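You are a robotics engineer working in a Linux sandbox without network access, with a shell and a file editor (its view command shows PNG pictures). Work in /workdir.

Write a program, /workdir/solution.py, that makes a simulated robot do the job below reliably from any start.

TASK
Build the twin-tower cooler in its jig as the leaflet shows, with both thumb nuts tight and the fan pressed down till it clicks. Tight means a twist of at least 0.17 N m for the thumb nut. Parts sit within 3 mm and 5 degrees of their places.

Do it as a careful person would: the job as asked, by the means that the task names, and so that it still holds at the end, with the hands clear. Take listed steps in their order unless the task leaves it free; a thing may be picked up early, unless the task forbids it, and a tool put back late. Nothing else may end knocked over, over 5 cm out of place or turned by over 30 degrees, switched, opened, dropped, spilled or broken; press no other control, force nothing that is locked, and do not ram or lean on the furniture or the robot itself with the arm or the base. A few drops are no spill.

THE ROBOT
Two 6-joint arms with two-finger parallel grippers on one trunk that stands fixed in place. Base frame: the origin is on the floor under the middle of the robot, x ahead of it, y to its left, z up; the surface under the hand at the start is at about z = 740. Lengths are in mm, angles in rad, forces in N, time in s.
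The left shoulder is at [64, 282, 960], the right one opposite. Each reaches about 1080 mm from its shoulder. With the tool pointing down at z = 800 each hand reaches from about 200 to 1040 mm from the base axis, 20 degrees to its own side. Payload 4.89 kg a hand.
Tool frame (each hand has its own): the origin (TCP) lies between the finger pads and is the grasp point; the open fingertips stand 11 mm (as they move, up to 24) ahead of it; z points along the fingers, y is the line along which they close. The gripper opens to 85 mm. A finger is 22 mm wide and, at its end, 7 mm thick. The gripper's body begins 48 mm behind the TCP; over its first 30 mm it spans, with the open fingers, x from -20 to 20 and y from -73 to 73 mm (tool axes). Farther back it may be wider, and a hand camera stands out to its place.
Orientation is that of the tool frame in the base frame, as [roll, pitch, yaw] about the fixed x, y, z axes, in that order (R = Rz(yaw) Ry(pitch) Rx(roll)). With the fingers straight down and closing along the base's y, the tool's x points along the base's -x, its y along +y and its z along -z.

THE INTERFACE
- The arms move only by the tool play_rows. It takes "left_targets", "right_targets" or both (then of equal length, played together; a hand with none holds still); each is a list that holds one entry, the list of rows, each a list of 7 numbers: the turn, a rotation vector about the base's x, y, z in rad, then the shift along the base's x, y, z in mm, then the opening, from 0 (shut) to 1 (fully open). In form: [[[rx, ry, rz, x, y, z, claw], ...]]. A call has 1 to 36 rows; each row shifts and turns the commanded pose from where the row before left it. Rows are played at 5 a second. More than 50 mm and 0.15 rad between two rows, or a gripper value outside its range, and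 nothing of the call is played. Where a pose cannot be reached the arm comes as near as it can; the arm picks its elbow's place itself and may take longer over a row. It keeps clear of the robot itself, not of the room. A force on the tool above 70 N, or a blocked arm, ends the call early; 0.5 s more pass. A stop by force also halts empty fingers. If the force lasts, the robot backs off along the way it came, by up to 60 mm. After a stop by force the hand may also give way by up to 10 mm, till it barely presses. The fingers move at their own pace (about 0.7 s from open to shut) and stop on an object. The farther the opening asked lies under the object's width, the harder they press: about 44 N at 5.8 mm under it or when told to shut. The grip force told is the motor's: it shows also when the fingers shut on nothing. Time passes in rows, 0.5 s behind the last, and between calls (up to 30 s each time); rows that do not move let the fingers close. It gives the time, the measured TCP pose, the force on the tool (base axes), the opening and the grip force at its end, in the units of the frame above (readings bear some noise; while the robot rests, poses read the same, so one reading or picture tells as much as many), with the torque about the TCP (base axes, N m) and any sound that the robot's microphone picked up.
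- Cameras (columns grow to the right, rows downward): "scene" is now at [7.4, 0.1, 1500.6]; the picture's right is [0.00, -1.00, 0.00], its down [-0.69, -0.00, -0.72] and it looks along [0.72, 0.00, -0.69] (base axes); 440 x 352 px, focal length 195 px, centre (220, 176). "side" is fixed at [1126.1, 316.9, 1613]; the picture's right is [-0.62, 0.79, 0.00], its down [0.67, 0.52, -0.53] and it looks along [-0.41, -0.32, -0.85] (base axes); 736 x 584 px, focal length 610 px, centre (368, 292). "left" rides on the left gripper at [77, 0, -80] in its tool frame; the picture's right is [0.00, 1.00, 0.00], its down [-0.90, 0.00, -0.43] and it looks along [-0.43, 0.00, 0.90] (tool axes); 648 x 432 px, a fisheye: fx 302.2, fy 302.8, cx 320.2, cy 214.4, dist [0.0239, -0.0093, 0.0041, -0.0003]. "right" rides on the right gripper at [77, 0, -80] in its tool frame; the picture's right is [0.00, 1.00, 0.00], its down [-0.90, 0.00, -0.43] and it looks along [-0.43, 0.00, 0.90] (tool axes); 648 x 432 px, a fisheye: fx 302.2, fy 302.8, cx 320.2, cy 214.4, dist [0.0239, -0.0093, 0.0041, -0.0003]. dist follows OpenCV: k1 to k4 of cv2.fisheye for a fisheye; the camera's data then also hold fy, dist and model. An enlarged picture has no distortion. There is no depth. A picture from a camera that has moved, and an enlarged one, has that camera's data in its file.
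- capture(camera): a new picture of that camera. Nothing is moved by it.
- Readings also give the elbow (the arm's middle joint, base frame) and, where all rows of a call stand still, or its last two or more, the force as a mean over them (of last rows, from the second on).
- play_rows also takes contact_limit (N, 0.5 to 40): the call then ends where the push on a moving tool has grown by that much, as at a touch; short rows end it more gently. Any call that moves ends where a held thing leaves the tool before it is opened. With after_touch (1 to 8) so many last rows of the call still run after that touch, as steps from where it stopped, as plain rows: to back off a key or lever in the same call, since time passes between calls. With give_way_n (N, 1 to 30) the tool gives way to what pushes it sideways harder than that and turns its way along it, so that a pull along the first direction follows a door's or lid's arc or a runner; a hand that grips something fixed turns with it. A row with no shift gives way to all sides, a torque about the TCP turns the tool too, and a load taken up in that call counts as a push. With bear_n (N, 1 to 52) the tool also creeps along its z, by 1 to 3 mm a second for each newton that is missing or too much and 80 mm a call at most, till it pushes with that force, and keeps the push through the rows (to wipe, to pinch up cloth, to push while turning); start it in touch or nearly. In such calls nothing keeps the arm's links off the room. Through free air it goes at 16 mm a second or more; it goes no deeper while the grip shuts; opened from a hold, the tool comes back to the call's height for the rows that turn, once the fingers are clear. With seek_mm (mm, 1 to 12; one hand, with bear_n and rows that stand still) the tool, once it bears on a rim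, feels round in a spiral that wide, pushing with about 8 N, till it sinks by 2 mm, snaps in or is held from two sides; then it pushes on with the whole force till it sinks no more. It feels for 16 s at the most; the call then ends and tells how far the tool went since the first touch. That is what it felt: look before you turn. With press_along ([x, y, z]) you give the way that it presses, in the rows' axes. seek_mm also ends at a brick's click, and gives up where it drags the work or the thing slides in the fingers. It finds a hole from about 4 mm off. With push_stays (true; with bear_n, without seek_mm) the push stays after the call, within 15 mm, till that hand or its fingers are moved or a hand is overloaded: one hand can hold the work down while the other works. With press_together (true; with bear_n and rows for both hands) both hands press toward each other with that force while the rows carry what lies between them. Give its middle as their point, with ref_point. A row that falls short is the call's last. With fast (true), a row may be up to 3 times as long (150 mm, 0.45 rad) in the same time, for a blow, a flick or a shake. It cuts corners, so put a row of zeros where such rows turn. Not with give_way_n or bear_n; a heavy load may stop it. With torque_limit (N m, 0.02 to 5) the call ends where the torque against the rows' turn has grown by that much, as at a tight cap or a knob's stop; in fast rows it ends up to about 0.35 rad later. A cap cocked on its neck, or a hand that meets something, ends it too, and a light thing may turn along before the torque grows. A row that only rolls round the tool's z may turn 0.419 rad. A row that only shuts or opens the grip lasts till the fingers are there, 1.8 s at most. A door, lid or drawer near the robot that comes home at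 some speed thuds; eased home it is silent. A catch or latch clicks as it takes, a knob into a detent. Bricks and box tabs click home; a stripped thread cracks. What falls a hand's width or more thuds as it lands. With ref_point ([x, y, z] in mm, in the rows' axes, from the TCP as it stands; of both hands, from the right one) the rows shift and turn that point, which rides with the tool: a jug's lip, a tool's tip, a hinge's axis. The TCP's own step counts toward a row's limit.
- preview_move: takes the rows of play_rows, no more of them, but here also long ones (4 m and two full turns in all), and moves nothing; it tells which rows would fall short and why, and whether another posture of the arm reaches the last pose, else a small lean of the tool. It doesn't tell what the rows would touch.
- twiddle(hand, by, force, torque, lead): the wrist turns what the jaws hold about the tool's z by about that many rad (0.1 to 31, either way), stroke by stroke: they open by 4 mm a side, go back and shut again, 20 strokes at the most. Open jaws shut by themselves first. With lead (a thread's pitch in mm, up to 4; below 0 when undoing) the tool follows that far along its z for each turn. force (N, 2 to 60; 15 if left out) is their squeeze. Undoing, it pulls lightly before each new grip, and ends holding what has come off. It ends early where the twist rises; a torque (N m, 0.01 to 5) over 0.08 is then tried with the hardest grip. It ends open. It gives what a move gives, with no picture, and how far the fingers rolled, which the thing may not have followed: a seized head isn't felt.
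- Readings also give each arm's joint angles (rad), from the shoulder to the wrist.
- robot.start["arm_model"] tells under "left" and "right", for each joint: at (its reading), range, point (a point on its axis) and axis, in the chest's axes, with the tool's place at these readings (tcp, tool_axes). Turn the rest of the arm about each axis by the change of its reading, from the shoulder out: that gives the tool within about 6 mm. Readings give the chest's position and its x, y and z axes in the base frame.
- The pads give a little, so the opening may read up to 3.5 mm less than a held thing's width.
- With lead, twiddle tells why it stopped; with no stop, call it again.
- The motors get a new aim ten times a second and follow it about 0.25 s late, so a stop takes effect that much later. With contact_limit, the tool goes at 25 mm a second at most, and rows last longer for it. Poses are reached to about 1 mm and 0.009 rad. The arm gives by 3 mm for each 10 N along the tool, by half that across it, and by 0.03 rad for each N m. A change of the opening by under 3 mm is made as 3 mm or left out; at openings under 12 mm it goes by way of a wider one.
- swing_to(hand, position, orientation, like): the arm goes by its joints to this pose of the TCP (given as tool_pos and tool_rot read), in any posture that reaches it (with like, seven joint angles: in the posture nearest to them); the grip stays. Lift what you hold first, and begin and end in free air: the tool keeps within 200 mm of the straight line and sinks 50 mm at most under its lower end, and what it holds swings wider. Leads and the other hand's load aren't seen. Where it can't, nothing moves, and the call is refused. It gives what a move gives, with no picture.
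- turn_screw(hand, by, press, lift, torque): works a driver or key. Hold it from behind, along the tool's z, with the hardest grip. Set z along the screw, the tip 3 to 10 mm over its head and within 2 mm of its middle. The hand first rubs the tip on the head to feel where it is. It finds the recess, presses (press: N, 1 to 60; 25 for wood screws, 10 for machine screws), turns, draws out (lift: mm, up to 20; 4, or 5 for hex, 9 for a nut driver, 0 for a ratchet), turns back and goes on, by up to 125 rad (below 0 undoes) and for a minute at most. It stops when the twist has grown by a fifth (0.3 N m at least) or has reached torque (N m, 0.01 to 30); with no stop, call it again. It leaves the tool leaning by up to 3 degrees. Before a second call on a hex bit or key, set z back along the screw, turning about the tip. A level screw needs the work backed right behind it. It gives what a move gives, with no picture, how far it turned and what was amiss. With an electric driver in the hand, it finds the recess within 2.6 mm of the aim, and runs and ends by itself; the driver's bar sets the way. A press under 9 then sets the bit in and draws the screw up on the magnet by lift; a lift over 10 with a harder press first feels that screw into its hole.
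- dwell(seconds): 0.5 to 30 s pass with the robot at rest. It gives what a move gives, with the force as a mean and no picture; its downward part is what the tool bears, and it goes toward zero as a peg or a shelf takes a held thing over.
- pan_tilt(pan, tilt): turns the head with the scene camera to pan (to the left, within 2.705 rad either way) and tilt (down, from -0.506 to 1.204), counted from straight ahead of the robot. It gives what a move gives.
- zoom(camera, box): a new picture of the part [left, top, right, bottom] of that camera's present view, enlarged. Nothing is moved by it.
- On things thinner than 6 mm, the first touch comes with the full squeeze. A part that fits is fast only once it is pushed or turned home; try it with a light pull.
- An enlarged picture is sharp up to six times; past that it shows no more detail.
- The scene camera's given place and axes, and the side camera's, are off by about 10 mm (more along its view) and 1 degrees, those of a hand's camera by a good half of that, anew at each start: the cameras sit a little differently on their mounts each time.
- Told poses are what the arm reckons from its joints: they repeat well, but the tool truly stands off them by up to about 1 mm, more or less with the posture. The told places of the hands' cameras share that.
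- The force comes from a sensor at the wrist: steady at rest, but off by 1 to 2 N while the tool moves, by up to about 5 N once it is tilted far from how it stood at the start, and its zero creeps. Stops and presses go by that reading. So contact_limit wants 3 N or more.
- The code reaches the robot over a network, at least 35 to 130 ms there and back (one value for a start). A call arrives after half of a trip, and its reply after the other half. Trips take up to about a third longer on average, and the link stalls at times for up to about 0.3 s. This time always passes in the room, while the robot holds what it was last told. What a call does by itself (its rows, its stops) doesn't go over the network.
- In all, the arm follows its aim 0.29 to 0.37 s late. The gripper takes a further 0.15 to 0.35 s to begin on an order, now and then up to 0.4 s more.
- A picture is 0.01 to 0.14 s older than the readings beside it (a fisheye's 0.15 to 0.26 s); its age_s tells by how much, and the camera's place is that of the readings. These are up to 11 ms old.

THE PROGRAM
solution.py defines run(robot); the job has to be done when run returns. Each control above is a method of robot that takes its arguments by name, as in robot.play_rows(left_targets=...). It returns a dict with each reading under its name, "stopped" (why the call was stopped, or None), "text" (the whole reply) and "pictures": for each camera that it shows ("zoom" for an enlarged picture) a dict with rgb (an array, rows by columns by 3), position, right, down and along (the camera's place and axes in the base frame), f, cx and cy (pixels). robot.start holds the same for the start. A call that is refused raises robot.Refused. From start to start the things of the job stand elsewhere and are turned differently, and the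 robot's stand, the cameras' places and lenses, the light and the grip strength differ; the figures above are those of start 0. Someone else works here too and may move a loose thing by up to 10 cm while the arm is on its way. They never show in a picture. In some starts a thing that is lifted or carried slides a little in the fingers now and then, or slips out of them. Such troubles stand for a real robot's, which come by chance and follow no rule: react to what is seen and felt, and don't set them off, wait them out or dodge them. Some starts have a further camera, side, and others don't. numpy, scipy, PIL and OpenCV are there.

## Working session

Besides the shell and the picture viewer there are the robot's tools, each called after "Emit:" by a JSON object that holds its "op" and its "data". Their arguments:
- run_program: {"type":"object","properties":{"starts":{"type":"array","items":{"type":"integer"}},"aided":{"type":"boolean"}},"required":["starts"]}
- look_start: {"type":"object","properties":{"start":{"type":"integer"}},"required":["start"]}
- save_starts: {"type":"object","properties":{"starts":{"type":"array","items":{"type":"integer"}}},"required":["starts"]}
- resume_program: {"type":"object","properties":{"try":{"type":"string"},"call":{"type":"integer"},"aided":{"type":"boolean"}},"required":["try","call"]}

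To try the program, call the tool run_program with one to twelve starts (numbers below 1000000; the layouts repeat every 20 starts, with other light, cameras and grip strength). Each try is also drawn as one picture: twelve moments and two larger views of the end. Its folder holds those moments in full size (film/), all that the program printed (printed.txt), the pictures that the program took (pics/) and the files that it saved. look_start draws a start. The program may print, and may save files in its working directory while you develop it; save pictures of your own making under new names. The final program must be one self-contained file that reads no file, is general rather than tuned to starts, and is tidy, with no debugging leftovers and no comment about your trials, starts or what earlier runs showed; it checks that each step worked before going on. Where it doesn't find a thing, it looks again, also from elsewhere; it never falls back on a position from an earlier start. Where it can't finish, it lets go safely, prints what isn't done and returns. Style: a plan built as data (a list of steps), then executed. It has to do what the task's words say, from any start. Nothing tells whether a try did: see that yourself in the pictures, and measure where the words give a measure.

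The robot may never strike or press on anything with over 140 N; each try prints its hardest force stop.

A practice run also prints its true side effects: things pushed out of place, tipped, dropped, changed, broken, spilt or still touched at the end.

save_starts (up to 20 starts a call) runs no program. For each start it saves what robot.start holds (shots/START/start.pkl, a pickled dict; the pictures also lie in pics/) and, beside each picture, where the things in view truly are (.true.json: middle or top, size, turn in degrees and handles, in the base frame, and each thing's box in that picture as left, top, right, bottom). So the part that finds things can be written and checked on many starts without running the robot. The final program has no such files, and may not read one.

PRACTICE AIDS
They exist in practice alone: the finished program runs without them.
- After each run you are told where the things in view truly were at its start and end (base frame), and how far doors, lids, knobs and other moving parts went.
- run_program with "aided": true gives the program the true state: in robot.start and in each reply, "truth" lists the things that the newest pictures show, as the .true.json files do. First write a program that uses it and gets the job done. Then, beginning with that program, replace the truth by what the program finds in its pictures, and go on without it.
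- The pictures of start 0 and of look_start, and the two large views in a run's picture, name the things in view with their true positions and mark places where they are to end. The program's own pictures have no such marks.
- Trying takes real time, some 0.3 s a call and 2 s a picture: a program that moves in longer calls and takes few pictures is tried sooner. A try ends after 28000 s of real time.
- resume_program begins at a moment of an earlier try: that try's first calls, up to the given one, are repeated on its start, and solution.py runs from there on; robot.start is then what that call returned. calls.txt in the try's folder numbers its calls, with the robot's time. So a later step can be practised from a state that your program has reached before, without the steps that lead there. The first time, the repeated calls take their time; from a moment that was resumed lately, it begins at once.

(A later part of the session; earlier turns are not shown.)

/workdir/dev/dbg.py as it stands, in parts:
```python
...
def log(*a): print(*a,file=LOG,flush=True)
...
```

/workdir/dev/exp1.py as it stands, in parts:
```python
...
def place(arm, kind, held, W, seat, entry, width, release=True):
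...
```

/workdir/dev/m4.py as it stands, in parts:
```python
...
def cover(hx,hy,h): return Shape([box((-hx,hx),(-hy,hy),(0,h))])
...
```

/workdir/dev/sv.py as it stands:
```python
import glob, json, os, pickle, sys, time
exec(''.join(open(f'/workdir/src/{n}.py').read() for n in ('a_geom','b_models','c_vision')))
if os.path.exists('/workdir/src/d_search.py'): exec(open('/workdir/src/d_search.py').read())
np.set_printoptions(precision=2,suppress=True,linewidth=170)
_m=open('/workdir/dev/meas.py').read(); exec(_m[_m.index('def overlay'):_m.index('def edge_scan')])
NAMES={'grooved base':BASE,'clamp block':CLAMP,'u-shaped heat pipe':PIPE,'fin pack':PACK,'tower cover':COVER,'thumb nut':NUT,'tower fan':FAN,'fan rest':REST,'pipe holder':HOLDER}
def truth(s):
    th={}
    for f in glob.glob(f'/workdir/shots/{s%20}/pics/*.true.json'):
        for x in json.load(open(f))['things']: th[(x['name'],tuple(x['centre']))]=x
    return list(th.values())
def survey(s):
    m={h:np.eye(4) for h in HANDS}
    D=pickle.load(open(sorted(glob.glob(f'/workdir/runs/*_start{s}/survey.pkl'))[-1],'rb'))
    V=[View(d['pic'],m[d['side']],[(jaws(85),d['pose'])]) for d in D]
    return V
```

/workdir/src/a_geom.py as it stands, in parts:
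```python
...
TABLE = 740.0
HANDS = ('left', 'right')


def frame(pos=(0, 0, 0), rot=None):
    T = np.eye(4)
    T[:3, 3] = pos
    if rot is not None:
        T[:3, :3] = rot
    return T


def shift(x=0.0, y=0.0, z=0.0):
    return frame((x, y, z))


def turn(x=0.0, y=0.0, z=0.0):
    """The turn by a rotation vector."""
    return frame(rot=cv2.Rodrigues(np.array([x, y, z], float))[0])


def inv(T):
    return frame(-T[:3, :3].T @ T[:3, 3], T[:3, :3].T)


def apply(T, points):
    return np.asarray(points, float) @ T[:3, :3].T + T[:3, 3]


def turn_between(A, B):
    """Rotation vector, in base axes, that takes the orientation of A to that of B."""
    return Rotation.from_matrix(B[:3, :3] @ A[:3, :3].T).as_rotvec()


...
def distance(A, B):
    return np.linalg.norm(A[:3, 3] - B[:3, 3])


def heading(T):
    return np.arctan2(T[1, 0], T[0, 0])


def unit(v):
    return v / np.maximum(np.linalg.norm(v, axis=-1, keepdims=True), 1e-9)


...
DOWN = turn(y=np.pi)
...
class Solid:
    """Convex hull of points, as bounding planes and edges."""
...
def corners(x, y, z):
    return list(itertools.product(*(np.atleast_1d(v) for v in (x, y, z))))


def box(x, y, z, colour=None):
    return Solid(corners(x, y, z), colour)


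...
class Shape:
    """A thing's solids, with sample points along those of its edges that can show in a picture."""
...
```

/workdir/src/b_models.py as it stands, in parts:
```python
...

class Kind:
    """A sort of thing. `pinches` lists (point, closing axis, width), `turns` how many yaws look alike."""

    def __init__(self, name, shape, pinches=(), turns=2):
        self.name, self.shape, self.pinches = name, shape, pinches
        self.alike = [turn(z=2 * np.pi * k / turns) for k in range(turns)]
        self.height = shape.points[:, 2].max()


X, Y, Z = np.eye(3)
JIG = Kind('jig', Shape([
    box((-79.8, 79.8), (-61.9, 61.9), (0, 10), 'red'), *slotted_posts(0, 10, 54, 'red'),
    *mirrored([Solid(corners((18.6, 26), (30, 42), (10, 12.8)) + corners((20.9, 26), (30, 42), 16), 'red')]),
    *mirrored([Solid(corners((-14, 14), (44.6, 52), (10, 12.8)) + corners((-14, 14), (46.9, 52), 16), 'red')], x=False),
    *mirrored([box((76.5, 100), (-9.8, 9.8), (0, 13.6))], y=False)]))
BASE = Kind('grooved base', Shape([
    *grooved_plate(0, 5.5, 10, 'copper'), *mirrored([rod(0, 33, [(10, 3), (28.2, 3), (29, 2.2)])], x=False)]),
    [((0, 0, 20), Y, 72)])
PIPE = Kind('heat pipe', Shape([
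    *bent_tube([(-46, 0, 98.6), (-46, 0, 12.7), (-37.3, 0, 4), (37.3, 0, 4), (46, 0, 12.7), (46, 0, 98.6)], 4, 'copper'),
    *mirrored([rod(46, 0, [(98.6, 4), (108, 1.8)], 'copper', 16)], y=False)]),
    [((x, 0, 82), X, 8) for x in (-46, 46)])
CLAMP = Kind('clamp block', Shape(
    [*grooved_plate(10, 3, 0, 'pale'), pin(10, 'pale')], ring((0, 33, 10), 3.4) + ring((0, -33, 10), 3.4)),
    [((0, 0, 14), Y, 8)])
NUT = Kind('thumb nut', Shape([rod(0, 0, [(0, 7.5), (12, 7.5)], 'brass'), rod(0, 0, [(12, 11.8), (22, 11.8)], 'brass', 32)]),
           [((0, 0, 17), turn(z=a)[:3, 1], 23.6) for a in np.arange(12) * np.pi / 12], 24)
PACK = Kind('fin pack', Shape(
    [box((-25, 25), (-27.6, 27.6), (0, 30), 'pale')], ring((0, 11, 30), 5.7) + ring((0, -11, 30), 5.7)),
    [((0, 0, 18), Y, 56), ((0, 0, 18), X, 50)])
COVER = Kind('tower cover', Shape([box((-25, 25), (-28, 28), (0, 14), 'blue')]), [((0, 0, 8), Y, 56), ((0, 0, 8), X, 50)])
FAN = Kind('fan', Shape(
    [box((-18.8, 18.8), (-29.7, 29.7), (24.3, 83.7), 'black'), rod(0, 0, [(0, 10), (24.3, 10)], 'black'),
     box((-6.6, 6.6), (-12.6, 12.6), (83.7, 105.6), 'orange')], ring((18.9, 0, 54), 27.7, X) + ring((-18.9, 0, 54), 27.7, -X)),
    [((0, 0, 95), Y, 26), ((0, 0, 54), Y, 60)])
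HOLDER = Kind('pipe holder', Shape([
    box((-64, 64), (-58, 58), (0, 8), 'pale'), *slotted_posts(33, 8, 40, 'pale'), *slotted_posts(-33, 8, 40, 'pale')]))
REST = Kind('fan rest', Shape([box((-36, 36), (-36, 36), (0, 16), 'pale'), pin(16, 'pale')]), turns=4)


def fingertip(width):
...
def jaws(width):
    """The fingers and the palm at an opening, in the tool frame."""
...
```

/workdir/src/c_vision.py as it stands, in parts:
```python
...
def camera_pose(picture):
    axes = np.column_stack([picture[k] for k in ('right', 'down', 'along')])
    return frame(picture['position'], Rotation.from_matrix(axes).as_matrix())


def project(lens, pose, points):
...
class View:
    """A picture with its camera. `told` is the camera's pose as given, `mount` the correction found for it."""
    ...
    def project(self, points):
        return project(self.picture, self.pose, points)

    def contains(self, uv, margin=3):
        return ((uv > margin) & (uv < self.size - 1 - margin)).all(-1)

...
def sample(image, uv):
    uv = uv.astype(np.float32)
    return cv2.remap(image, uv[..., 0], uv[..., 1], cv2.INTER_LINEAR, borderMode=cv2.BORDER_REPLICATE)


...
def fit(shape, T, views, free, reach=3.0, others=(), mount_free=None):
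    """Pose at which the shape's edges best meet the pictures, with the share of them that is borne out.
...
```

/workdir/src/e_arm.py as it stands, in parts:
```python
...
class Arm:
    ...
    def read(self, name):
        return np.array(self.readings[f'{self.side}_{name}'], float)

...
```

```bash
cd /workdir && python - <<'E'
import re
s=open('src/b_models.py').read()
old=s[s.index('class Kind:'):s.index('X, Y, Z = np.eye(3)')]
new='''class Kind:
    """A sort of thing.

    `pinches` lists (point, closing axis, width), `turns` tells how many yaws look alike, and `downs`
    lists the directions in the thing that can point down when it lies on a level surface.
    """

    def __init__(self, name, shape, pinches=(), turns=2, downs=((0, 0, -1),)):
        self.name, self.shape, self.pinches = name, shape, pinches
        self.alike = [turn(z=2 * np.pi * k / turns) for k in range(turns)]
        self.colours = sorted({s.colour for s in shape.solids} - {None})
        self.rests = [self.levelled(frame(rot=Rotation.align_vectors([(0, 0, -1)], [down])[0].as_matrix())) for down in downs]

    def levelled(self, T, level=0.0):
        """The pose, moved up or down till the thing's lowest point is at that level."""
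        return shift(z=level - apply(T, self.shape.points)[:, 2].min()) @ T


'''
s=s.replace(old,new)
s=s.replace("""    [((0, 0, 20), Y, 72)])""","""    [((0, 0, 20), Y, 72), ((0, 0, 5), X, 36)], downs=[-Z, X, (19, 0, 15)])""")
s=s.replace("""    [((x, 0, 82), X, 8) for x in (-46, 46)])""","""    [((x, 0, 82), X, 8) for x in (-46, 46)], downs=[Y])""")
s=s.replace("""    [((0, 0, 14), Y, 8)])""","""    [((0, 0, 14), Y, 8), ((0, 0, 14), X, 8), ((0, 0, 5), X, 36)], downs=[-Z, X, (10, 0, 16)])""")
s=s.replace("""np.arange(12) * np.pi / 12], 24)""","""np.arange(12) * np.pi / 12], 24, [-Z, X, Z])""")
s=s.replace("""    [((0, 0, 18), Y, 56), ((0, 0, 18), X, 50)])""","""    [((0, 0, 18), Y, 56), ((0, 0, 18), X, 50)], downs=[-Z, X, Y])""")
s=s.replace("""COVER = Kind('tower cover', Shape([box((-25, 25), (-28, 28), (0, 14), 'blue')]), [((0, 0, 8), Y, 56), ((0, 0, 8), X, 50)])""","""COVER = Kind('tower cover', Shape([box((-25, 25), (-28, 28), (0, 14), 'blue')]),
             [((0, 0, 8), Y, 56), ((0, 0, 8), X, 50)], downs=[-Z, X, Y])""")
s=s.replace("""    [((0, 0, 95), Y, 26), ((0, 0, 54), Y, 60)])""","""    [((0, 0, 95), Y, 26), ((0, 0, 54), Y, 60)], downs=[X, -Z, Y])""")
s=s.replace("""turns=4)
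""","""turns=4)
LEAFLET = Kind('leaflet', Shape([Solid(corners((-210, 210), (-96.5, 96.5), 0) + corners((-210, 210), 38.5, 265), 'print')], spacing=6), turns=1)
""")
open('src/b_models.py','w').write(s)
E
cat > src/d_search.py <<'E'
# ---------------------------------------------------------------- finding things by colour and outline

CHROMA = {'green': [(-0.35, -0.08), (0, 0), (0.12, 0.04)], 'pale': [(0.22, 0.11), (0.28, 0.07)],
          'blue': [(-0.65, 0.53), (-0.1, 0.43), (0.15, 0.27)], 'copper': [(0.38, 0.05), (0.65, -0.12), (0.8, -0.35)],
          'brass': [(0.3, -0.05), (0.45, -0.2), (0.5, -0.8), (0.27, -0.4)], 'red': [(0.55, 0.05), (0.9, -0.05), (1.25, -0.45)],
          'orange': [(0.6, -0.3), (0.8, -0.65), (1.1, -0.9)]}
CELL = 2.5
MAT = np.dstack(np.meshgrid(np.arange(330, 1130, CELL), np.arange(-600, 600, CELL), indexing='ij'))


@functools.lru_cache(None)
def chroma_tables():
    """For each colour, how well each chroma (against the mat's, from -2 to 2) suits it."""
    grid = np.dstack(np.mgrid[-2:2:0.02, -2:2:0.02])
    away = {colour: np.min([np.linalg.norm(grid - p, axis=2) for a, b in zip(path, path[1:]) for p in np.linspace(a, b, 15)], 0)
            for colour, path in CHROMA.items()}
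    nearest = np.min(list(away.values()), 0)
    slack = 0.02 + 0.2 * np.minimum(away['green'], away['pale'])
    return {colour: np.exp(-((d - nearest) / slack) ** 2).astype(np.float32) for colour, d in away.items()}


def likeness(view):
    """For each colour, how well each pixel suits it."""
    light, red, blue = np.moveaxis(view.features, 2, 0)
    mat = (red < -0.12) & (blue < 0.06) & (light > 4.5)
    tint = np.median(view.features[mat], 0)[1:] if mat.sum() > 500 else (-0.24, -0.1)
    i, j = (np.clip((c - t + 2) / 0.02 + 0.5, 0, 199).astype(int) for c, t in zip((red, blue), tint))
    like = {colour: table[i, j] for colour, table in chroma_tables().items()}
    for shiny in ('copper', 'brass'):
        like[shiny] = np.maximum(like[shiny], 0.5 * like['pale'] * (light > 5.45))
    like['black'] = np.maximum(like['pale'] * (light < 4.55), light < 3.8)
    like['pale'] = like['pale'] * (light > 4.0)
    like['print'] = 1 - like['green']
    return like


def silhouettes(view, posed, grow=0):
    """For each colour, the pixels that the solids of that colour cover."""
    masks = {}
    for shape, T in posed:
        for solid in shape.solids:
            mask = masks.setdefault(solid.colour, np.zeros(view.size[::-1], np.uint8))
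            outline = cv2.convexHull(view.project(apply(T, solid.points)).clip(-2e4, 2e4).round().astype(np.int32))
            cv2.fillConvexPoly(mask, outline, 1)
    return {colour: cv2.dilate(mask, np.ones((2 * grow + 1,) * 2)) for colour, mask in masks.items()}


@functools.lru_cache(None)
def stencil(kind, rest):
    """The lower part of a resting thing from above: its height, and a weight for each colour and cell."""
    T = kind.rests[rest]
    middle = apply(T, kind.shape.middle)[:2]
    reach = int(kind.shape.radius / CELL) + 4
    cells = np.dstack(np.mgrid[-reach:reach + 1, -reach:reach + 1]) * CELL + middle
    starts = apply(inv(T), np.c_[cells.reshape(-1, 2), np.full(cells.size // 2, 300)])
    entries = kind.shape.entries(starts, np.tile(-300 * T[2, :3], (len(starts), 1)))
    tops = 300 * (1 - entries.min(0).reshape(cells.shape[:2]))
    colours = np.array([str(s.colour) for s in kind.shape.solids])[entries.argmin(0).reshape(tops.shape)]
    covered = np.isfinite(tops)
    low = covered & (tops < tops[covered].min() + 45)
    shown = {c: (low & (colours == c)).astype(np.float32) for c in kind.colours if (low & (colours == c)).any()}
    total = sum(np.sqrt(mask.sum()) for mask in shown.values())
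    weights = {}
    for colour, mask in shown.items():
        rim = cv2.dilate(mask, np.ones((7, 7))) * ~covered
        weights[colour] = (mask / mask.sum() - 0.7 * rim / max(rim.sum(), 1)) * np.sqrt(mask.sum()) / total
    return np.median(tops[low]), shift(*-middle) @ T, weights


class Search:
    """Looks for things in those parts of some views that the known things leave unexplained."""

    def __init__(self, views, level, known=()):
        self.views, self.level, self.known = views, level, []
        self.like = [likeness(view) for view in views]
        self.open = [1 - silhouettes(view, view.blockers, 4)[None].astype(np.float32) for view in views]
        for shape, T in known:
            self.explain(shape, T)

    def explain(self, shape, T):
        self.known.append((shape, T))
        for view, like in zip(self.views, self.like):
            masks = silhouettes(view, [(shape, T)], 3)
            left = 1 - np.max([mask * like.get(colour, 1) for colour, mask in masks.items()], 0)
            like.update({colour: (image * left).astype(np.float32) for colour, image in like.items() if colour != 'green'})

    def from_above(self, colour, height):
        """How well each cell of a level plane suits a colour, over all views that see it."""
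        points = np.dstack([MAT, np.full(MAT.shape[:2], self.level + height)])
        total, count = 0, 0
        for view, like, free in zip(self.views, self.like, self.open):
            uv = view.project(points)
            weight = view.contains(uv) * sample(free, uv)
            total, count = total + weight * sample(like[colour], uv), count + weight
        return total / np.maximum(count, 1)

    def guesses(self, kind, rest, most):
        """Rough poses at which the thing's stencil suits the colours best."""
        height, T, weights = stencil(kind, rest)
        maps = {colour: self.from_above(colour, height) for colour in weights}
        yaws = np.arange(0, 360 / len(kind.alike) if T[2, 2] > 0.99 else 360, 10)
        if kind is LEAFLET:
            yaws = np.arange(-120, -59, 2.5)
        scores = []
        for yaw in yaws:
            size = next(iter(weights.values())).shape
            spin = cv2.getRotationMatrix2D((size[0] // 2,) * 2, float(yaw), 1)
            scores.append(sum(cv2.filter2D(maps[c], -1, cv2.warpAffine(w, spin, size), borderType=cv2.BORDER_CONSTANT)
                              for c, w in weights.items()))
        best, which = np.max(scores, 0), np.argmax(scores, 0)
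        found = []
        while len(found) < most and best.max() > 0.2:
            cell = np.unravel_index(best.argmax(), best.shape)
            found.append(shift(*MAT[cell], self.level) @ turn(z=np.radians(yaws[which[cell]])) @ T)
            best[np.linalg.norm(MAT - MAT[cell], axis=2) < 22] = 0
        return found

    def showing(self, shape, T):
        return [v for v in self.views if v.contains(v.project(apply(T, shape.points))).mean() > 0.3]

    def colour_share(self, shape, T):
        """The share of a posed shape's pixels that have its colours."""
        suited, count = 0, 1
        for view, like, free in zip(self.views, self.like, self.open):
            masks = {c: mask * free for c, mask in silhouettes(view, [(shape, T)]).items() if c}
            suited += np.max([mask * like[c] for c, mask in masks.items()], 0).sum()
            count += np.max(list(masks.values()), 0).sum()
        return suited / count

    def refined(self, kind, T, free):
        """Score and pose after fitting the edges."""
        views = self.showing(kind.shape, T)
        near = [(s, U) for s, U in self.known if np.linalg.norm(apply(U, s.middle) - apply(T, kind.shape.middle)) < s.radius + 150]
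        for reach in (10, 4):
            T, quality = fit(kind.shape, T, views, free, reach, near)
        return quality * self.colour_share(kind.shape, T), T
E
cat > dev/t4.py <<'E'
exec(open('/workdir/dev/sv.py').read())
ims=[]
for s in range(100,110):
    V=survey(s); t=time.time(); S=Search(V,740.)
    t1=time.time()
    for K in (JIG,LEAFLET):
        g=S.guesses(K,0,2); t2=time.time()
        R=[S.refined(K,T,[8,8,2,0,0,.1]) for T in g]
        print(s,K.name,[(T[:3,3],round(np.degrees(heading(T)))) for T in g],[(round(q,2),T[:3,3],round(np.degrees(heading(T)),1)) for q,T in R],f'{t1-t:.1f} {t2-t1:.1f} {time.time()-t2:.1f}')
        S.explain(K.shape,R[0][1])
E
python dev/t4.py
```

```text
100 jig [(array([832.5,  50. , 740. ]), 90), (array([820.,  30., 740.]), 0)] [(np.float64(0.44), array([832.61,  51.12, 745.47]), np.float64(89.4)), (np.float64(0.17), array([816.29,  33.92, 746.27]), np.float64(0.3))] 0.4 0.3 0.5
100 leaflet [(array([425., 390., 740.]), -90), (array([ 425. , -392.5,  740. ]), -90)] [(np.float64(0.19), array([428.86, 387.16, 742.28]), np.float64(-90.4)), (np.float64(0.09), array([ 427.22, -389.4 ,  740.45]), np.float64(-88.4))] 0.4 1.1 0.1
101 jig [(array([680., 145., 740.]), 90), (array([692.5, 125. , 740. ]), 0)] [(np.float64(0.47), array([680.22, 146.86, 742.28]), np.float64(89.7)), (np.float64(0.22), array([696.78, 128.17, 738.27]), np.float64(-0.3))] 0.3 0.2 0.7
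101 leaflet [(array([1027.5,  135. ,  740. ]), -90), (array([ 425., -145.,  740.]), -90)] [(np.float64(0.33), array([1051.13,  135.22,  739.1 ]), np.float64(-89.8)), (np.float64(0.09), array([ 422.14, -140.67,  747.11]), np.float64(-89.1))] 0.3 1.2 0.1
102 jig [(array([677.5, 152.5, 740. ]), 90), (array([677.5, 175. , 740. ]), 90)] [(np.float64(0.63), array([679.84, 151.25, 738.74]), np.float64(90.0)), (np.float64(0.27), array([679.92, 171.11, 738.03]), np.float64(90.0))] 0.2 0.3 0.7
102 leaflet [(array([ 425., -195.,  740.]), -90), (array([425. , -67.5, 740. ]), -90)] [(np.float64(0.09), array([ 418.15, -193.16,  742.97]), np.float64(-90.3)), (np.float64(0.1), array([420.12, -66.02, 748.25]), np.float64(-90.4))] 0.2 1.3 0.1
103 jig [(array([777.5, 100. , 740. ]), 90), (array([777.5, 122.5, 740. ]), 90)] [(np.float64(0.44), array([780.99,  96.81, 732.14]), np.float64(89.7)), (np.float64(0.25), array([782.24, 116.91, 730.4 ]), np.float64(89.7))] 0.2 0.3 0.6
103 leaflet [(array([425., 390., 740.]), -90), (array([425.,  75., 740.]), -90)] [(np.float64(0.3), array([423.4 , 384.41, 745.17]), np.float64(-90.5)), (np.float64(0.28), array([422.  ,  75.38, 752.6 ]), np.float64(-90.9))] 0.2 1.2 0.1
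104 jig [(array([835.,   0., 740.]), 90), (array([822.5,  20. , 740. ]), 0)] [(np.float64(0.46), array([830.87,  -1.3 , 751.41]), np.float64(90.0)), (np.float64(0.15), array([818.77,  15.36, 739.28]), np.float64(-0.5))] 0.2 0.2 0.5
104 leaflet [(array([ 425. , -392.5,  740. ]), -90), (array([425.,  15., 740.]), -90)] [(np.float64(0.15), array([ 427.58, -394.07,  739.53]), np.float64(-90.9)), (np.float64(0.19), array([428.11,  12.75, 755.26]), np.float64(-89.8))] 0.2 1.1 0.1
105 jig [(array([782.5, 155. , 740. ]), 90), (array([782.5, 132.5, 740. ]), 90)] [(np.float64(0.62), array([782.28, 154.92, 743.94]), np.float64(90.1)), (np.float64(0.29), array([781.99, 134.83, 745.19]), np.float64(90.0))] 0.2 0.3 0.8
105 leaflet [(array([425., 390., 740.]), -90), (array([425. , -12.5, 740. ]), -90)] [(np.float64(0.34), array([423.66, 390.29, 748.61]), np.float64(-90.0)), (np.float64(0.28), array([423.37, -12.03, 748.23]), np.float64(-90.2))] 0.2 1.4 0.1
106 jig [(array([782.5,   2.5, 740. ]), 90), (array([782.5,  25. , 740. ]), 90)] [(np.float64(0.54), array([778.39,   3.11, 752.23]), np.float64(90.3)), (np.float64(0.21), array([781.55,  24.12, 747.94]), np.float64(90.0))] 0.2 0.2 0.6
106 leaflet [(array([ 425. , -232.5,  740. ]), -90), (array([ 425., -205.,  740.]), -90)] [(np.float64(0.29), array([ 423.55, -231.58,  749.84]), np.float64(-90.5)), (np.float64(0.3), array([ 423.27, -204.59,  753.17]), np.float64(-90.4))] 0.2 1.1 0.1
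107 jig [(array([630. , 102.5, 740. ]), 90), (array([630.,  80., 740.]), 90)] [(np.float64(0.4), array([628.01,  98.95, 735.8 ]), np.float64(89.6)), (np.float64(0.22), array([629.3 ,  88.84, 745.3 ]), np.float64(89.7))] 0.2 0.2 0.6
107 leaflet [(array([425., 390., 740.]), -90), (array([425., 310., 740.]), -90)] [(np.float64(0.06), array([418.73, 388.98, 743.2 ]), np.float64(-89.1)), (np.float64(0.04), array([422.4 , 306.2 , 748.04]), np.float64(-90.4))] 0.2 1.2 0.1
108 jig [(array([730. ,   2.5, 740. ]), 90), (array([730., -20., 740.]), 90)] [(np.float64(0.44), array([725.37,   1.68, 744.35]), np.float64(90.4)), (np.float64(0.19), array([730.06, -19.22, 742.45]), np.float64(88.9))] 0.2 0.3 0.6
108 leaflet [(array([ 425. , -392.5,  740. ]), -90), (array([425., 390., 740.]), -90)] [(np.float64(0.08), array([ 422.99, -394.52,  744.59]), np.float64(-88.8)), (np.float64(0.16), array([417.  , 388.67, 741.13]), np.float64(-89.6))] 0.2 1.1 0.1
109 jig [(array([717.5, -15. , 740. ]), 90), (array([717.5,   7.5, 740. ]), 90)] [(np.float64(0.34), array([718.65, -10.36, 740.24]), np.float64(89.5)), (np.float64(0.3), array([718.7 ,   2.61, 745.59]), np.float64(89.5))] 0.2 0.2 0.5
109 leaflet [(array([425., 390., 740.]), -90), (array([ 425. , -392.5,  740. ]), -90)] [(np.float64(0.08), array([420.28, 387.8 , 740.24]), np.float64(-91.4)), (np.float64(0.09), array([ 423.71, -390.52,  748.19]), np.float64(-91.0))] 0.2 1.0 0.1
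```

```bash
cd /workdir && cat > src/e_arm.py <<'E'


# ---------------------------------------------------------------- the arms

class Setback(Exception):
    """A step did not go as it should."""


def stance(T):
    """A tool pose as six numbers: its turn away from pointing down, and its place."""
    return np.r_[turn_between(DOWN, T), T[:3, 3]]


def between(A, B, step=40.0):
    """Poses from A to B, one row apart, that never wind the wrist through a half turn."""
    a, b = stance(A), stance(B)
    count = int(max(1, np.ceil(distance(A, B) / step), np.ceil(np.linalg.norm((b - a)[:3]) / 0.14)))
    return [shift(*s[3:]) @ turn(*s[:3]) @ DOWN for s in np.linspace(a, b, count + 1)[1:]]


def raised(T, by):
    return shift(z=by) @ T


def drawn_back(T, by):
    return T @ shift(z=-by)


class Arm:
    """One arm with its gripper and camera; `readings` is shared by both arms."""

    def __init__(self, robot, readings, side):
        self.robot, self.readings, self.side = robot, readings, side
        self.sign = 1 if side == 'left' else -1
        self.shoulder = np.add(robot.start['chest position'], robot.start['arm_model'][side]['point'][0])
        self.home = shift(450, self.sign * 480, 1100) @ DOWN
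        self.lens, self.mount = robot.start['pictures'][side], np.eye(4)
        self.opening, self.offset = 85.0, np.zeros(3)
        self.eye = frame(CAMERA_PLACE, (inv(self.pose) @ camera_pose(self.lens))[:3, :3])
        self.offset = apply(self.pose, CAMERA_PLACE) - self.lens['position']

    def read(self, name):
        return np.array(self.readings[f'{self.side}_{name}'], float)

    @property
    def pose(self):
        return frame(self.read('tool_pos') - self.offset, Rotation.from_euler('xyz', self.read('tool_rot')).as_matrix())

    @property
    def width(self):
        return float(self.read('gripper_width'))

    def wrist(self, T):
        """For tool poses: how far the elbow is stretched (mm; infinite out of range), and points along the wrist."""
        along = T[..., :3, 2]
        centre = T[..., :3, 3] - 242 * along
        dx, dy, _ = np.moveaxis(centre - self.shoulder, -1, 0)
        pan = np.arctan2(dy, dx) + self.sign * np.arcsin(134 / np.maximum(np.hypot(dx, dy), 134))
        side = np.stack([-np.sin(pan), np.cos(pan), 0 * pan], -1)
        outward = unit(np.cross(along, side))
        first = centre - 100 * outward
        forearm = first + self.sign * 134 * side
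        stretch = np.linalg.norm(forearm - self.shoulder, axis=-1)
        fine = (stretch > 230) & (np.abs((along * side).sum(-1)) < 0.9) & ((T[..., :3, 0] * outward).sum(-1) < 0.94)
        fine &= (np.einsum('...ij,ij', T[..., :3, :3], DOWN[:3, :3]) > -0.4) & (first[..., 2] > TABLE + 90)
        return np.where(fine, stretch, np.inf), np.stack([centre, first, (first + forearm) / 2, forearm], -2)

    def reaches(self, *poses):
        return self.wrist(np.array(poses))[0].max() < STRETCH

    def call(self, control, **arguments):
        reply = getattr(self.robot, control)(**arguments)
        self.readings.update(reply)
        return reply

    def row(self, spin=(0, 0, 0), way=(0, 0, 0)):
        return [*map(float, spin), *map(float, way), float(np.clip(self.opening / 85, 0, 1))]

    def rows(self, goals, step=40.0):
        poses = [self.pose]
        for goal in goals:
            poses += between(poses[-1], goal, step)
        return [self.row(turn_between(A, B), (B - A)[:3, 3]) for A, B in zip(poses, poses[1:])]

    def play(self, rows, **options):
        """Play rows; gives why they were stopped, or None."""
        for first in range(0, len(rows), 36):
            stopped = self.call('play_rows', **{f'{self.side}_targets': [rows[first:first + 36]]}, **options)['stopped']
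            if stopped:
                return stopped

    def go(self, *goals, step=40.0):
        stopped = self.play(self.rows(goals, step) + [self.row()] * 2)
        if stopped or distance(self.pose, goals[-1]) > 8:
            raise Setback(f'the {self.side} arm did not get there ({stopped})')

    def feel(self, *goals, step=5.0, limit=8.0):
        """Move gently, and stop at a touch."""
        return self.play(self.rows(goals, step), contact_limit=limit)

    def grip(self, opening):
        self.opening = opening
        self.play([self.row()])
        self.play([self.row()] * 2)

    def viewpoint(self, point, away, yaw=0.0, pitch=0.0):
        """A tool pose within reach from which the camera sees a point from about above."""
        across = np.cross(unit((point - self.shoulder) * (1, 1, 0)), Z)
        for lean in np.arange(0, 0.9, 0.1):
            R = turn(*lean * across) @ turn(z=yaw) @ turn(y=pitch) @ DOWN
            T = shift(*point) @ R @ shift(*-(CAMERA_PLACE + away * unit(np.array([-0.15, 0, 1]))))
            if self.reaches(T):
                return T

    def zoom(self, box):
        picture = self.call('zoom', camera=self.side, box=[int(v) for v in box])['pictures']['zoom']
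        return View(picture, self.mount, [(jaws(round(self.width)), self.pose)])

    def look(self, points):
        """An enlarged picture of the place where these points are."""
        uv = project(self.lens, self.pose @ self.eye @ self.mount, points)
        size = np.array(self.lens['rgb'].shape[1::-1])
        half = np.minimum(np.maximum(np.ptp(uv, axis=0).max() / 2 + 12, 54), size / 2)
        middle = np.clip((uv.min(0) + uv.max(0)) / 2, half, size - half)
        return self.zoom([*(middle - half), *(middle + half)])
E
python - <<'E'
s=open('/workdir/src/a_geom.py').read()
s=s.replace("HANDS = ('left', 'right')\n","HANDS = ('left', 'right')\nCAMERA_PLACE = np.array([77.0, 0.0, -80.0])\nSTRETCH = 800.0\n")
open('/workdir/src/a_geom.py','w').write(s)
s=open('/workdir/src/d_search.py').read()
s=s.replace("""    weights = {}
    for colour, mask in shown.items():
        rim = cv2.dilate(mask, np.ones((7, 7))) * ~covered
        weights[colour] = (mask / mask.sum() - 0.7 * rim / max(rim.sum(), 1)) * np.sqrt(mask.sum()) / total
""","""    weights = {'green': 0}
    for colour, mask in shown.items():
        rim = cv2.dilate(mask, np.ones((7, 7))) * ~covered
        rim, share = rim / max(rim.sum(), 1), np.sqrt(mask.sum()) / total
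        weights[colour] = share * (mask / mask.sum() - 0.6 * rim)
        weights['green'] += share * 0.3 * (rim - mask / mask.sum())
""")
s=s.replace("""        yaws = np.arange(0, 360""","""        size = weights['green'].shape
        yaws = np.arange(0, 360""").replace("            size = next(iter(weights.values())).shape\n","")
s=s.replace("np.arange(330, 1130, CELL)","np.arange(300, 1220, CELL)")
open('/workdir/src/d_search.py','w').write(s)
E
cat > dev/run4.py <<'E'
def run(robot):
    R = dict(robot.start); arms = [Arm(robot, R, s) for s in HANDS]; V = []
    arms[1].go(arms[1].home)
    for arm in arms:
        for x, y in ((520, 400), (810, 400), (810, 130), (520, 130)):
            arm.go(shift(x, arm.sign * y, 1100) @ DOWN)
            V.append(arm.zoom([170, 0, 470, 300])); V[-1].side = arm.side
        arm.go(arm.home)
    S = Search(V, TABLE); jig = S.guesses(JIG, 0, 1)[0]
    for arm in arms:
        C = []
        for away, yaw, pitch in ((300, 1.3, 0), (240, 0, 0), (300, -1.3, 0)):
            T = arm.viewpoint(jig[:3, 3] + [0, 0, 20], away, yaw, pitch)
            if T is None: log('no viewpoint'); continue
            try: arm.go(T)
            except Setback as e: log(e)
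            C.append(arm.look(apply(jig, JIG.shape.points * 1.1))); C[-1].side = arm.side; C[-1].cal = True
        arm.go(arm.home); V += C
    pickle.dump([dict(pic=dict(v.picture), side=v.side, pose=v.blockers[0][1], cal=hasattr(v, 'cal')) for v in V], open('survey.pkl', 'wb'))
E
cat > mk.sh <<'E'
#!/bin/sh
cd /workdir; cat src/a_geom.py src/b_models.py src/c_vision.py src/d_search.py src/e_arm.py "$@" > solution.py; python -m py_compile solution.py
E
chmod +x mk.sh; ./mk.sh dev/dbg.py dev/run4.py; sed -i 's/for K in (JIG,LEAFLET)/for K in (LEAFLET,)/' dev/t4.py; python dev/t4.py | cut -c1-220
python - <<'E'
import pickle
exec(''.join(open(f'/workdir/src/{n}.py').read() for n in ('a_geom','b_models','c_vision','d_search','e_arm')))
class Rb: start=pickle.load(open('/workdir/shots/0/start.pkl','rb'))
for s in HANDS:
    a=Arm(Rb,dict(Rb.start),s); print(a.wrist(a.pose),a.offset,np.array(Rb.start['arm_model'][s]['point'])[4:6]+[0,0,960])
    print([a.reaches(shift(810,a.sign*y,1100)@DOWN) for y in (400,130)],a.wrist(shift(810,a.sign*130,1100)@DOWN)[0])
E
```

```text
100 leaflet [(array([400. , 207.5, 740. ]), -90), (array([400., 230., 740.]), -90)] [(np.float64(0.19), array([404.42, 201.49, 751.81]), np.float64(-89.1)), (np.float64(0.16), array([403.54, 226.7 , 751.3 ]), np.float64(
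101 leaflet [(array([952.5, 137.5, 740. ]), -88), (array([955., 115., 740.]), -88)] [(np.float64(0.61), array([959.09, 136.66, 753.09]), np.float64(-86.0)), (np.float64(0.44), array([962.09, 125.7 , 746.38]), np.float64(
102 leaflet [(array([1030.,  170.,  740.]), -90), (array([1030. ,  192.5,  740. ]), -90)] [(np.float64(0.27), array([1025.17,  173.76,  740.71]), np.float64(-87.8)), (np.float64(0.25), array([1035.94,  191.03,  739.46]),
103 leaflet [(array([1047.5,   67.5,  740. ]), -98), (array([1045.,   45.,  740.]), -98)] [(np.float64(0.69), array([1061.  ,   68.68,  742.68]), np.float64(-97.3)), (np.float64(0.47), array([1059.95,   49.81,  740.25]),
104 leaflet [(array([472.5, 390. , 740. ]), -90), (array([ 467.5, -392.5,  740. ]), -90)] [(np.float64(0.07), array([471.17, 389.05, 743.24]), np.float64(-90.9)), (np.float64(0.06), array([ 468.84, -391.85,  741.76]), np
105 leaflet [(array([425., 390., 740.]), -90), (array([425. , 252.5, 740. ]), -90)] [(np.float64(0.34), array([423.66, 390.29, 748.61]), np.float64(-90.0)), (np.float64(0.31), array([423.74, 251.68, 749.85]), np.float64(
106 leaflet [(array([1070. ,   -2.5,  740. ]), -80), (array([1067.5,   20. ,  740. ]), -80)] [(np.float64(0.73), array([1082.5 ,   -1.88,  744.  ]), np.float64(-80.4)), (np.float64(0.44), array([1081.19,   15.87,  741.03
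107 leaflet [(array([910. ,  97.5, 740. ]), -82), (array([1032.5,   70. ,  740. ]), -90)] [(np.float64(0.52), array([920.46,  91.87, 752.17]), np.float64(-82.7)), (np.float64(0.2), array([1047.26,   61.76,  738.78]), np.
108 leaflet [(array([1010.,  -20.,  740.]), -88), (array([ 402.5, -225. ,  740. ]), -90)] [(np.float64(0.47), array([1019.77,  -31.27,  746.8 ]), np.float64(-86.6)), (np.float64(0.12), array([ 407.12, -225.21,  740.54]),
109 leaflet [(array([992.5, -65. , 740. ]), -95), (array([1032.5,  -20. ,  740. ]), -90)] [(np.float64(0.4), array([1005.9 ,  -57.91,  738.77]), np.float64(-95.9)), (np.float64(0.24), array([1029.06,  -13.22,  739.75]), 
(array(628.86576764), array([[ 681.40002559,  304.97964422, 1317.39998656],
       [ 581.44646771,  301.93230674, 1317.39876937],
       [ 579.4047516 ,  368.90119052, 1317.39876937],
       [ 577.36303548,  435.87007431, 1317.39876937]])) [ 0.40003284  0.02177797 -0.40000664] [[ 577.7  429.3 1317.2]
 [ 581.7  302.4 1317.2]]
[np.True_, np.True_] 791.0986566868589
(array(528.30085424), array([[ 599.2999545 , -261.67262446, 1243.69997155],
       [ 499.39963873, -266.1365803 , 1243.70259301],
       [ 502.39048914, -333.06979189, 1243.70259301],
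       [ 505.38133956, -400.00300348, 1243.70259301]])) [ 0.99998708 -0.28395339  0.09998595] [[ 505.9 -393.4 1243.7]
 [ 500.3 -266.5 1243.7]]
[np.True_, np.True_] 791.0345863090711
```

```bash
cd /workdir && python - <<'E'
s=open('/workdir/src/d_search.py').read()
old=s[s.index("    shown = {c: (low"):s.index("class Search:")]
new='''    masks = {c: (low & (colours == c)).astype(np.float32) for c in kind.colours if (low & (colours == c)).any()}
    total = sum(np.sqrt(mask.sum()) for mask in masks.values())
    rim = cv2.dilate(low.astype(np.float32), np.ones((7, 7))) * ~covered
    return np.median(tops[low]), shift(*-middle) @ T, {c: m / np.sqrt(m.sum()) / total for c, m in masks.items()}, rim / rim.sum()


def correlate(image, weights, yaw):
    spin = cv2.getRotationMatrix2D((len(weights) // 2,) * 2, float(yaw), 1)
    return cv2.filter2D(image, -1, cv2.warpAffine(weights, spin, weights.shape), borderType=cv2.BORDER_CONSTANT)


'''
s=s.replace(old,new).replace('its height, and a weight for each colour and cell."""','its height, its pose, and weights for each colour and its rim."""')
old=s[s.index("    def from_above("):s.index("        best, which =")]
new='''    def from_above(self, colours, height):
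        """How well each cell of a level plane suits each colour, over all views, and which cells they see."""
        points = np.dstack([MAT, np.full(MAT.shape[:2], self.level + height)])
        totals, count = dict.fromkeys(colours, 0), 0
        for view, like, free in zip(self.views, self.like, self.open):
            uv = view.project(points)
            weight = view.contains(uv) * sample(free, uv)
            totals, count = {c: total + weight * sample(like[c], uv) for c, total in totals.items()}, count + weight
        return {c: total / np.maximum(count, 1) for c, total in totals.items()}, np.minimum(count, 1)

    def guesses(self, kind, rest, most):
        """Rough poses at which the thing's stencil suits the colours best."""
        height, T, weights, rim = stencil(kind, rest)
        maps, seen = self.from_above(weights, height)
        unlike = seen - np.max(list(maps.values()), 0)
        yaws = np.arange(0, 360 / len(kind.alike) if T[2, 2] > 0.99 else 360, 10)
        if kind is LEAFLET:
            yaws = np.arange(-120, -59, 2.5)
        scores = [sum(correlate(maps[c], w, yaw) for c, w in weights.items()) * (0.15 + 0.85 * correlate(unlike, rim, yaw))
                  for yaw in yaws]
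'''
s=s.replace(old,new)
open('/workdir/src/d_search.py','w').write(s)
s=open('/workdir/dev/run4.py').read()
s=s.replace("for x, y in ((520, 400), (810, 400), (810, 130), (520, 130)):","for x, y, pitch in ((520, 400, 0), (830, 400, -0.2), (830, 130, -0.2), (520, 130, 0)):").replace("1100) @ DOWN)\n            V.app","1100) @ turn(y=pitch) @ DOWN)\n            V.app")
open('/workdir/dev/run4.py','w').write(s)
E
./mk.sh dev/dbg.py dev/run4.py; python dev/t4.py | sed 's/np.float64//g; s/array//g' | cut -c1-180
```

```text
100 leaflet [(([462.5, 377.5, 740. ]), -90), (([462.5, 355. , 740. ]), -90)] [((0.11), ([459.21, 378.92, 739.18]), (-92.1)), ((0.11), ([457.3 , 352.26, 739.04]), (-91.7))] 0.3 0.5 
101 leaflet [(([952.5, 137.5, 740. ]), -88), (([952.5, 115. , 740. ]), -88)] [((0.61), ([959.09, 136.66, 753.09]), (-86.0)), ((0.44), ([962.01, 125.65, 746.74]), (-86.0))] 0.2 0.5 
102 leaflet [(([ 412.5, -195. ,  740. ]), -90), (([ 412.5, -255. ,  740. ]), -90)] [((0.1), ([ 410.24, -194.79,  752.71]), (-90.6)), ((0.08), ([ 410.66, -251.16,  751.31]), (-90.4)
103 leaflet [(([422.5, 245. , 740. ]), -90), (([422.5,  52.5, 740. ]), -90)] [((0.3), ([422.25, 244.87, 748.3 ]), (-90.1)), ((0.26), ([421.21,  55.25, 750.19]), (-90.5))] 0.2 0.5 0
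104 leaflet [(([472.5, 357.5, 740. ]), -90), (([472.5, 380. , 740. ]), -90)] [((0.06), ([472.01, 356.26, 743.08]), (-89.7)), ((0.07), ([472.75, 381.54, 743.74]), (-91.2))] 0.2 0.5 
105 leaflet [(([425., 255., 740.]), -90), (([425., 295., 740.]), -90)] [((0.31), ([423.54, 252.63, 750.51]), (-89.8)), ((0.3), ([423.65, 294.98, 749.5 ]), (-90.0))] 0.2 0.5 0.1
106 leaflet [(([425., 285., 740.]), -90), (([425., 260., 740.]), -90)] [((0.29), ([424.08, 286.98, 753.88]), (-90.2)), ((0.31), ([424.93, 258.75, 749.34]), (-90.0))] 0.2 0.5 0.1
107 leaflet [(([415. , 247.5, 740. ]), -90), (([415., 315., 740.]), -90)] [((0.07), ([411.84, 249.97, 743.75]), (-88.6)), ((0.07), ([410.06, 311.43, 741.86]), (-88.8))] 0.2 0.5 0.1
108 leaflet [(([1007.5,  -20. ,  740. ]), -88), (([1010. ,  -42.5,  740. ]), -88)] [((0.47), ([1019.77,  -31.24,  746.76]), (-86.6)), ((0.48), ([1019.82,  -31.27,  746.71]), (-86.6
109 leaflet [(([990., -65., 740.]), -95), (([987.5, -97.5, 740. ]), -95)] [((0.4), ([1005.86,  -57.92,  738.93]), (-95.9)), ((0.26), ([ 998.37, -102.48,  744.74]), (-96.2))] 0.2 0.
```

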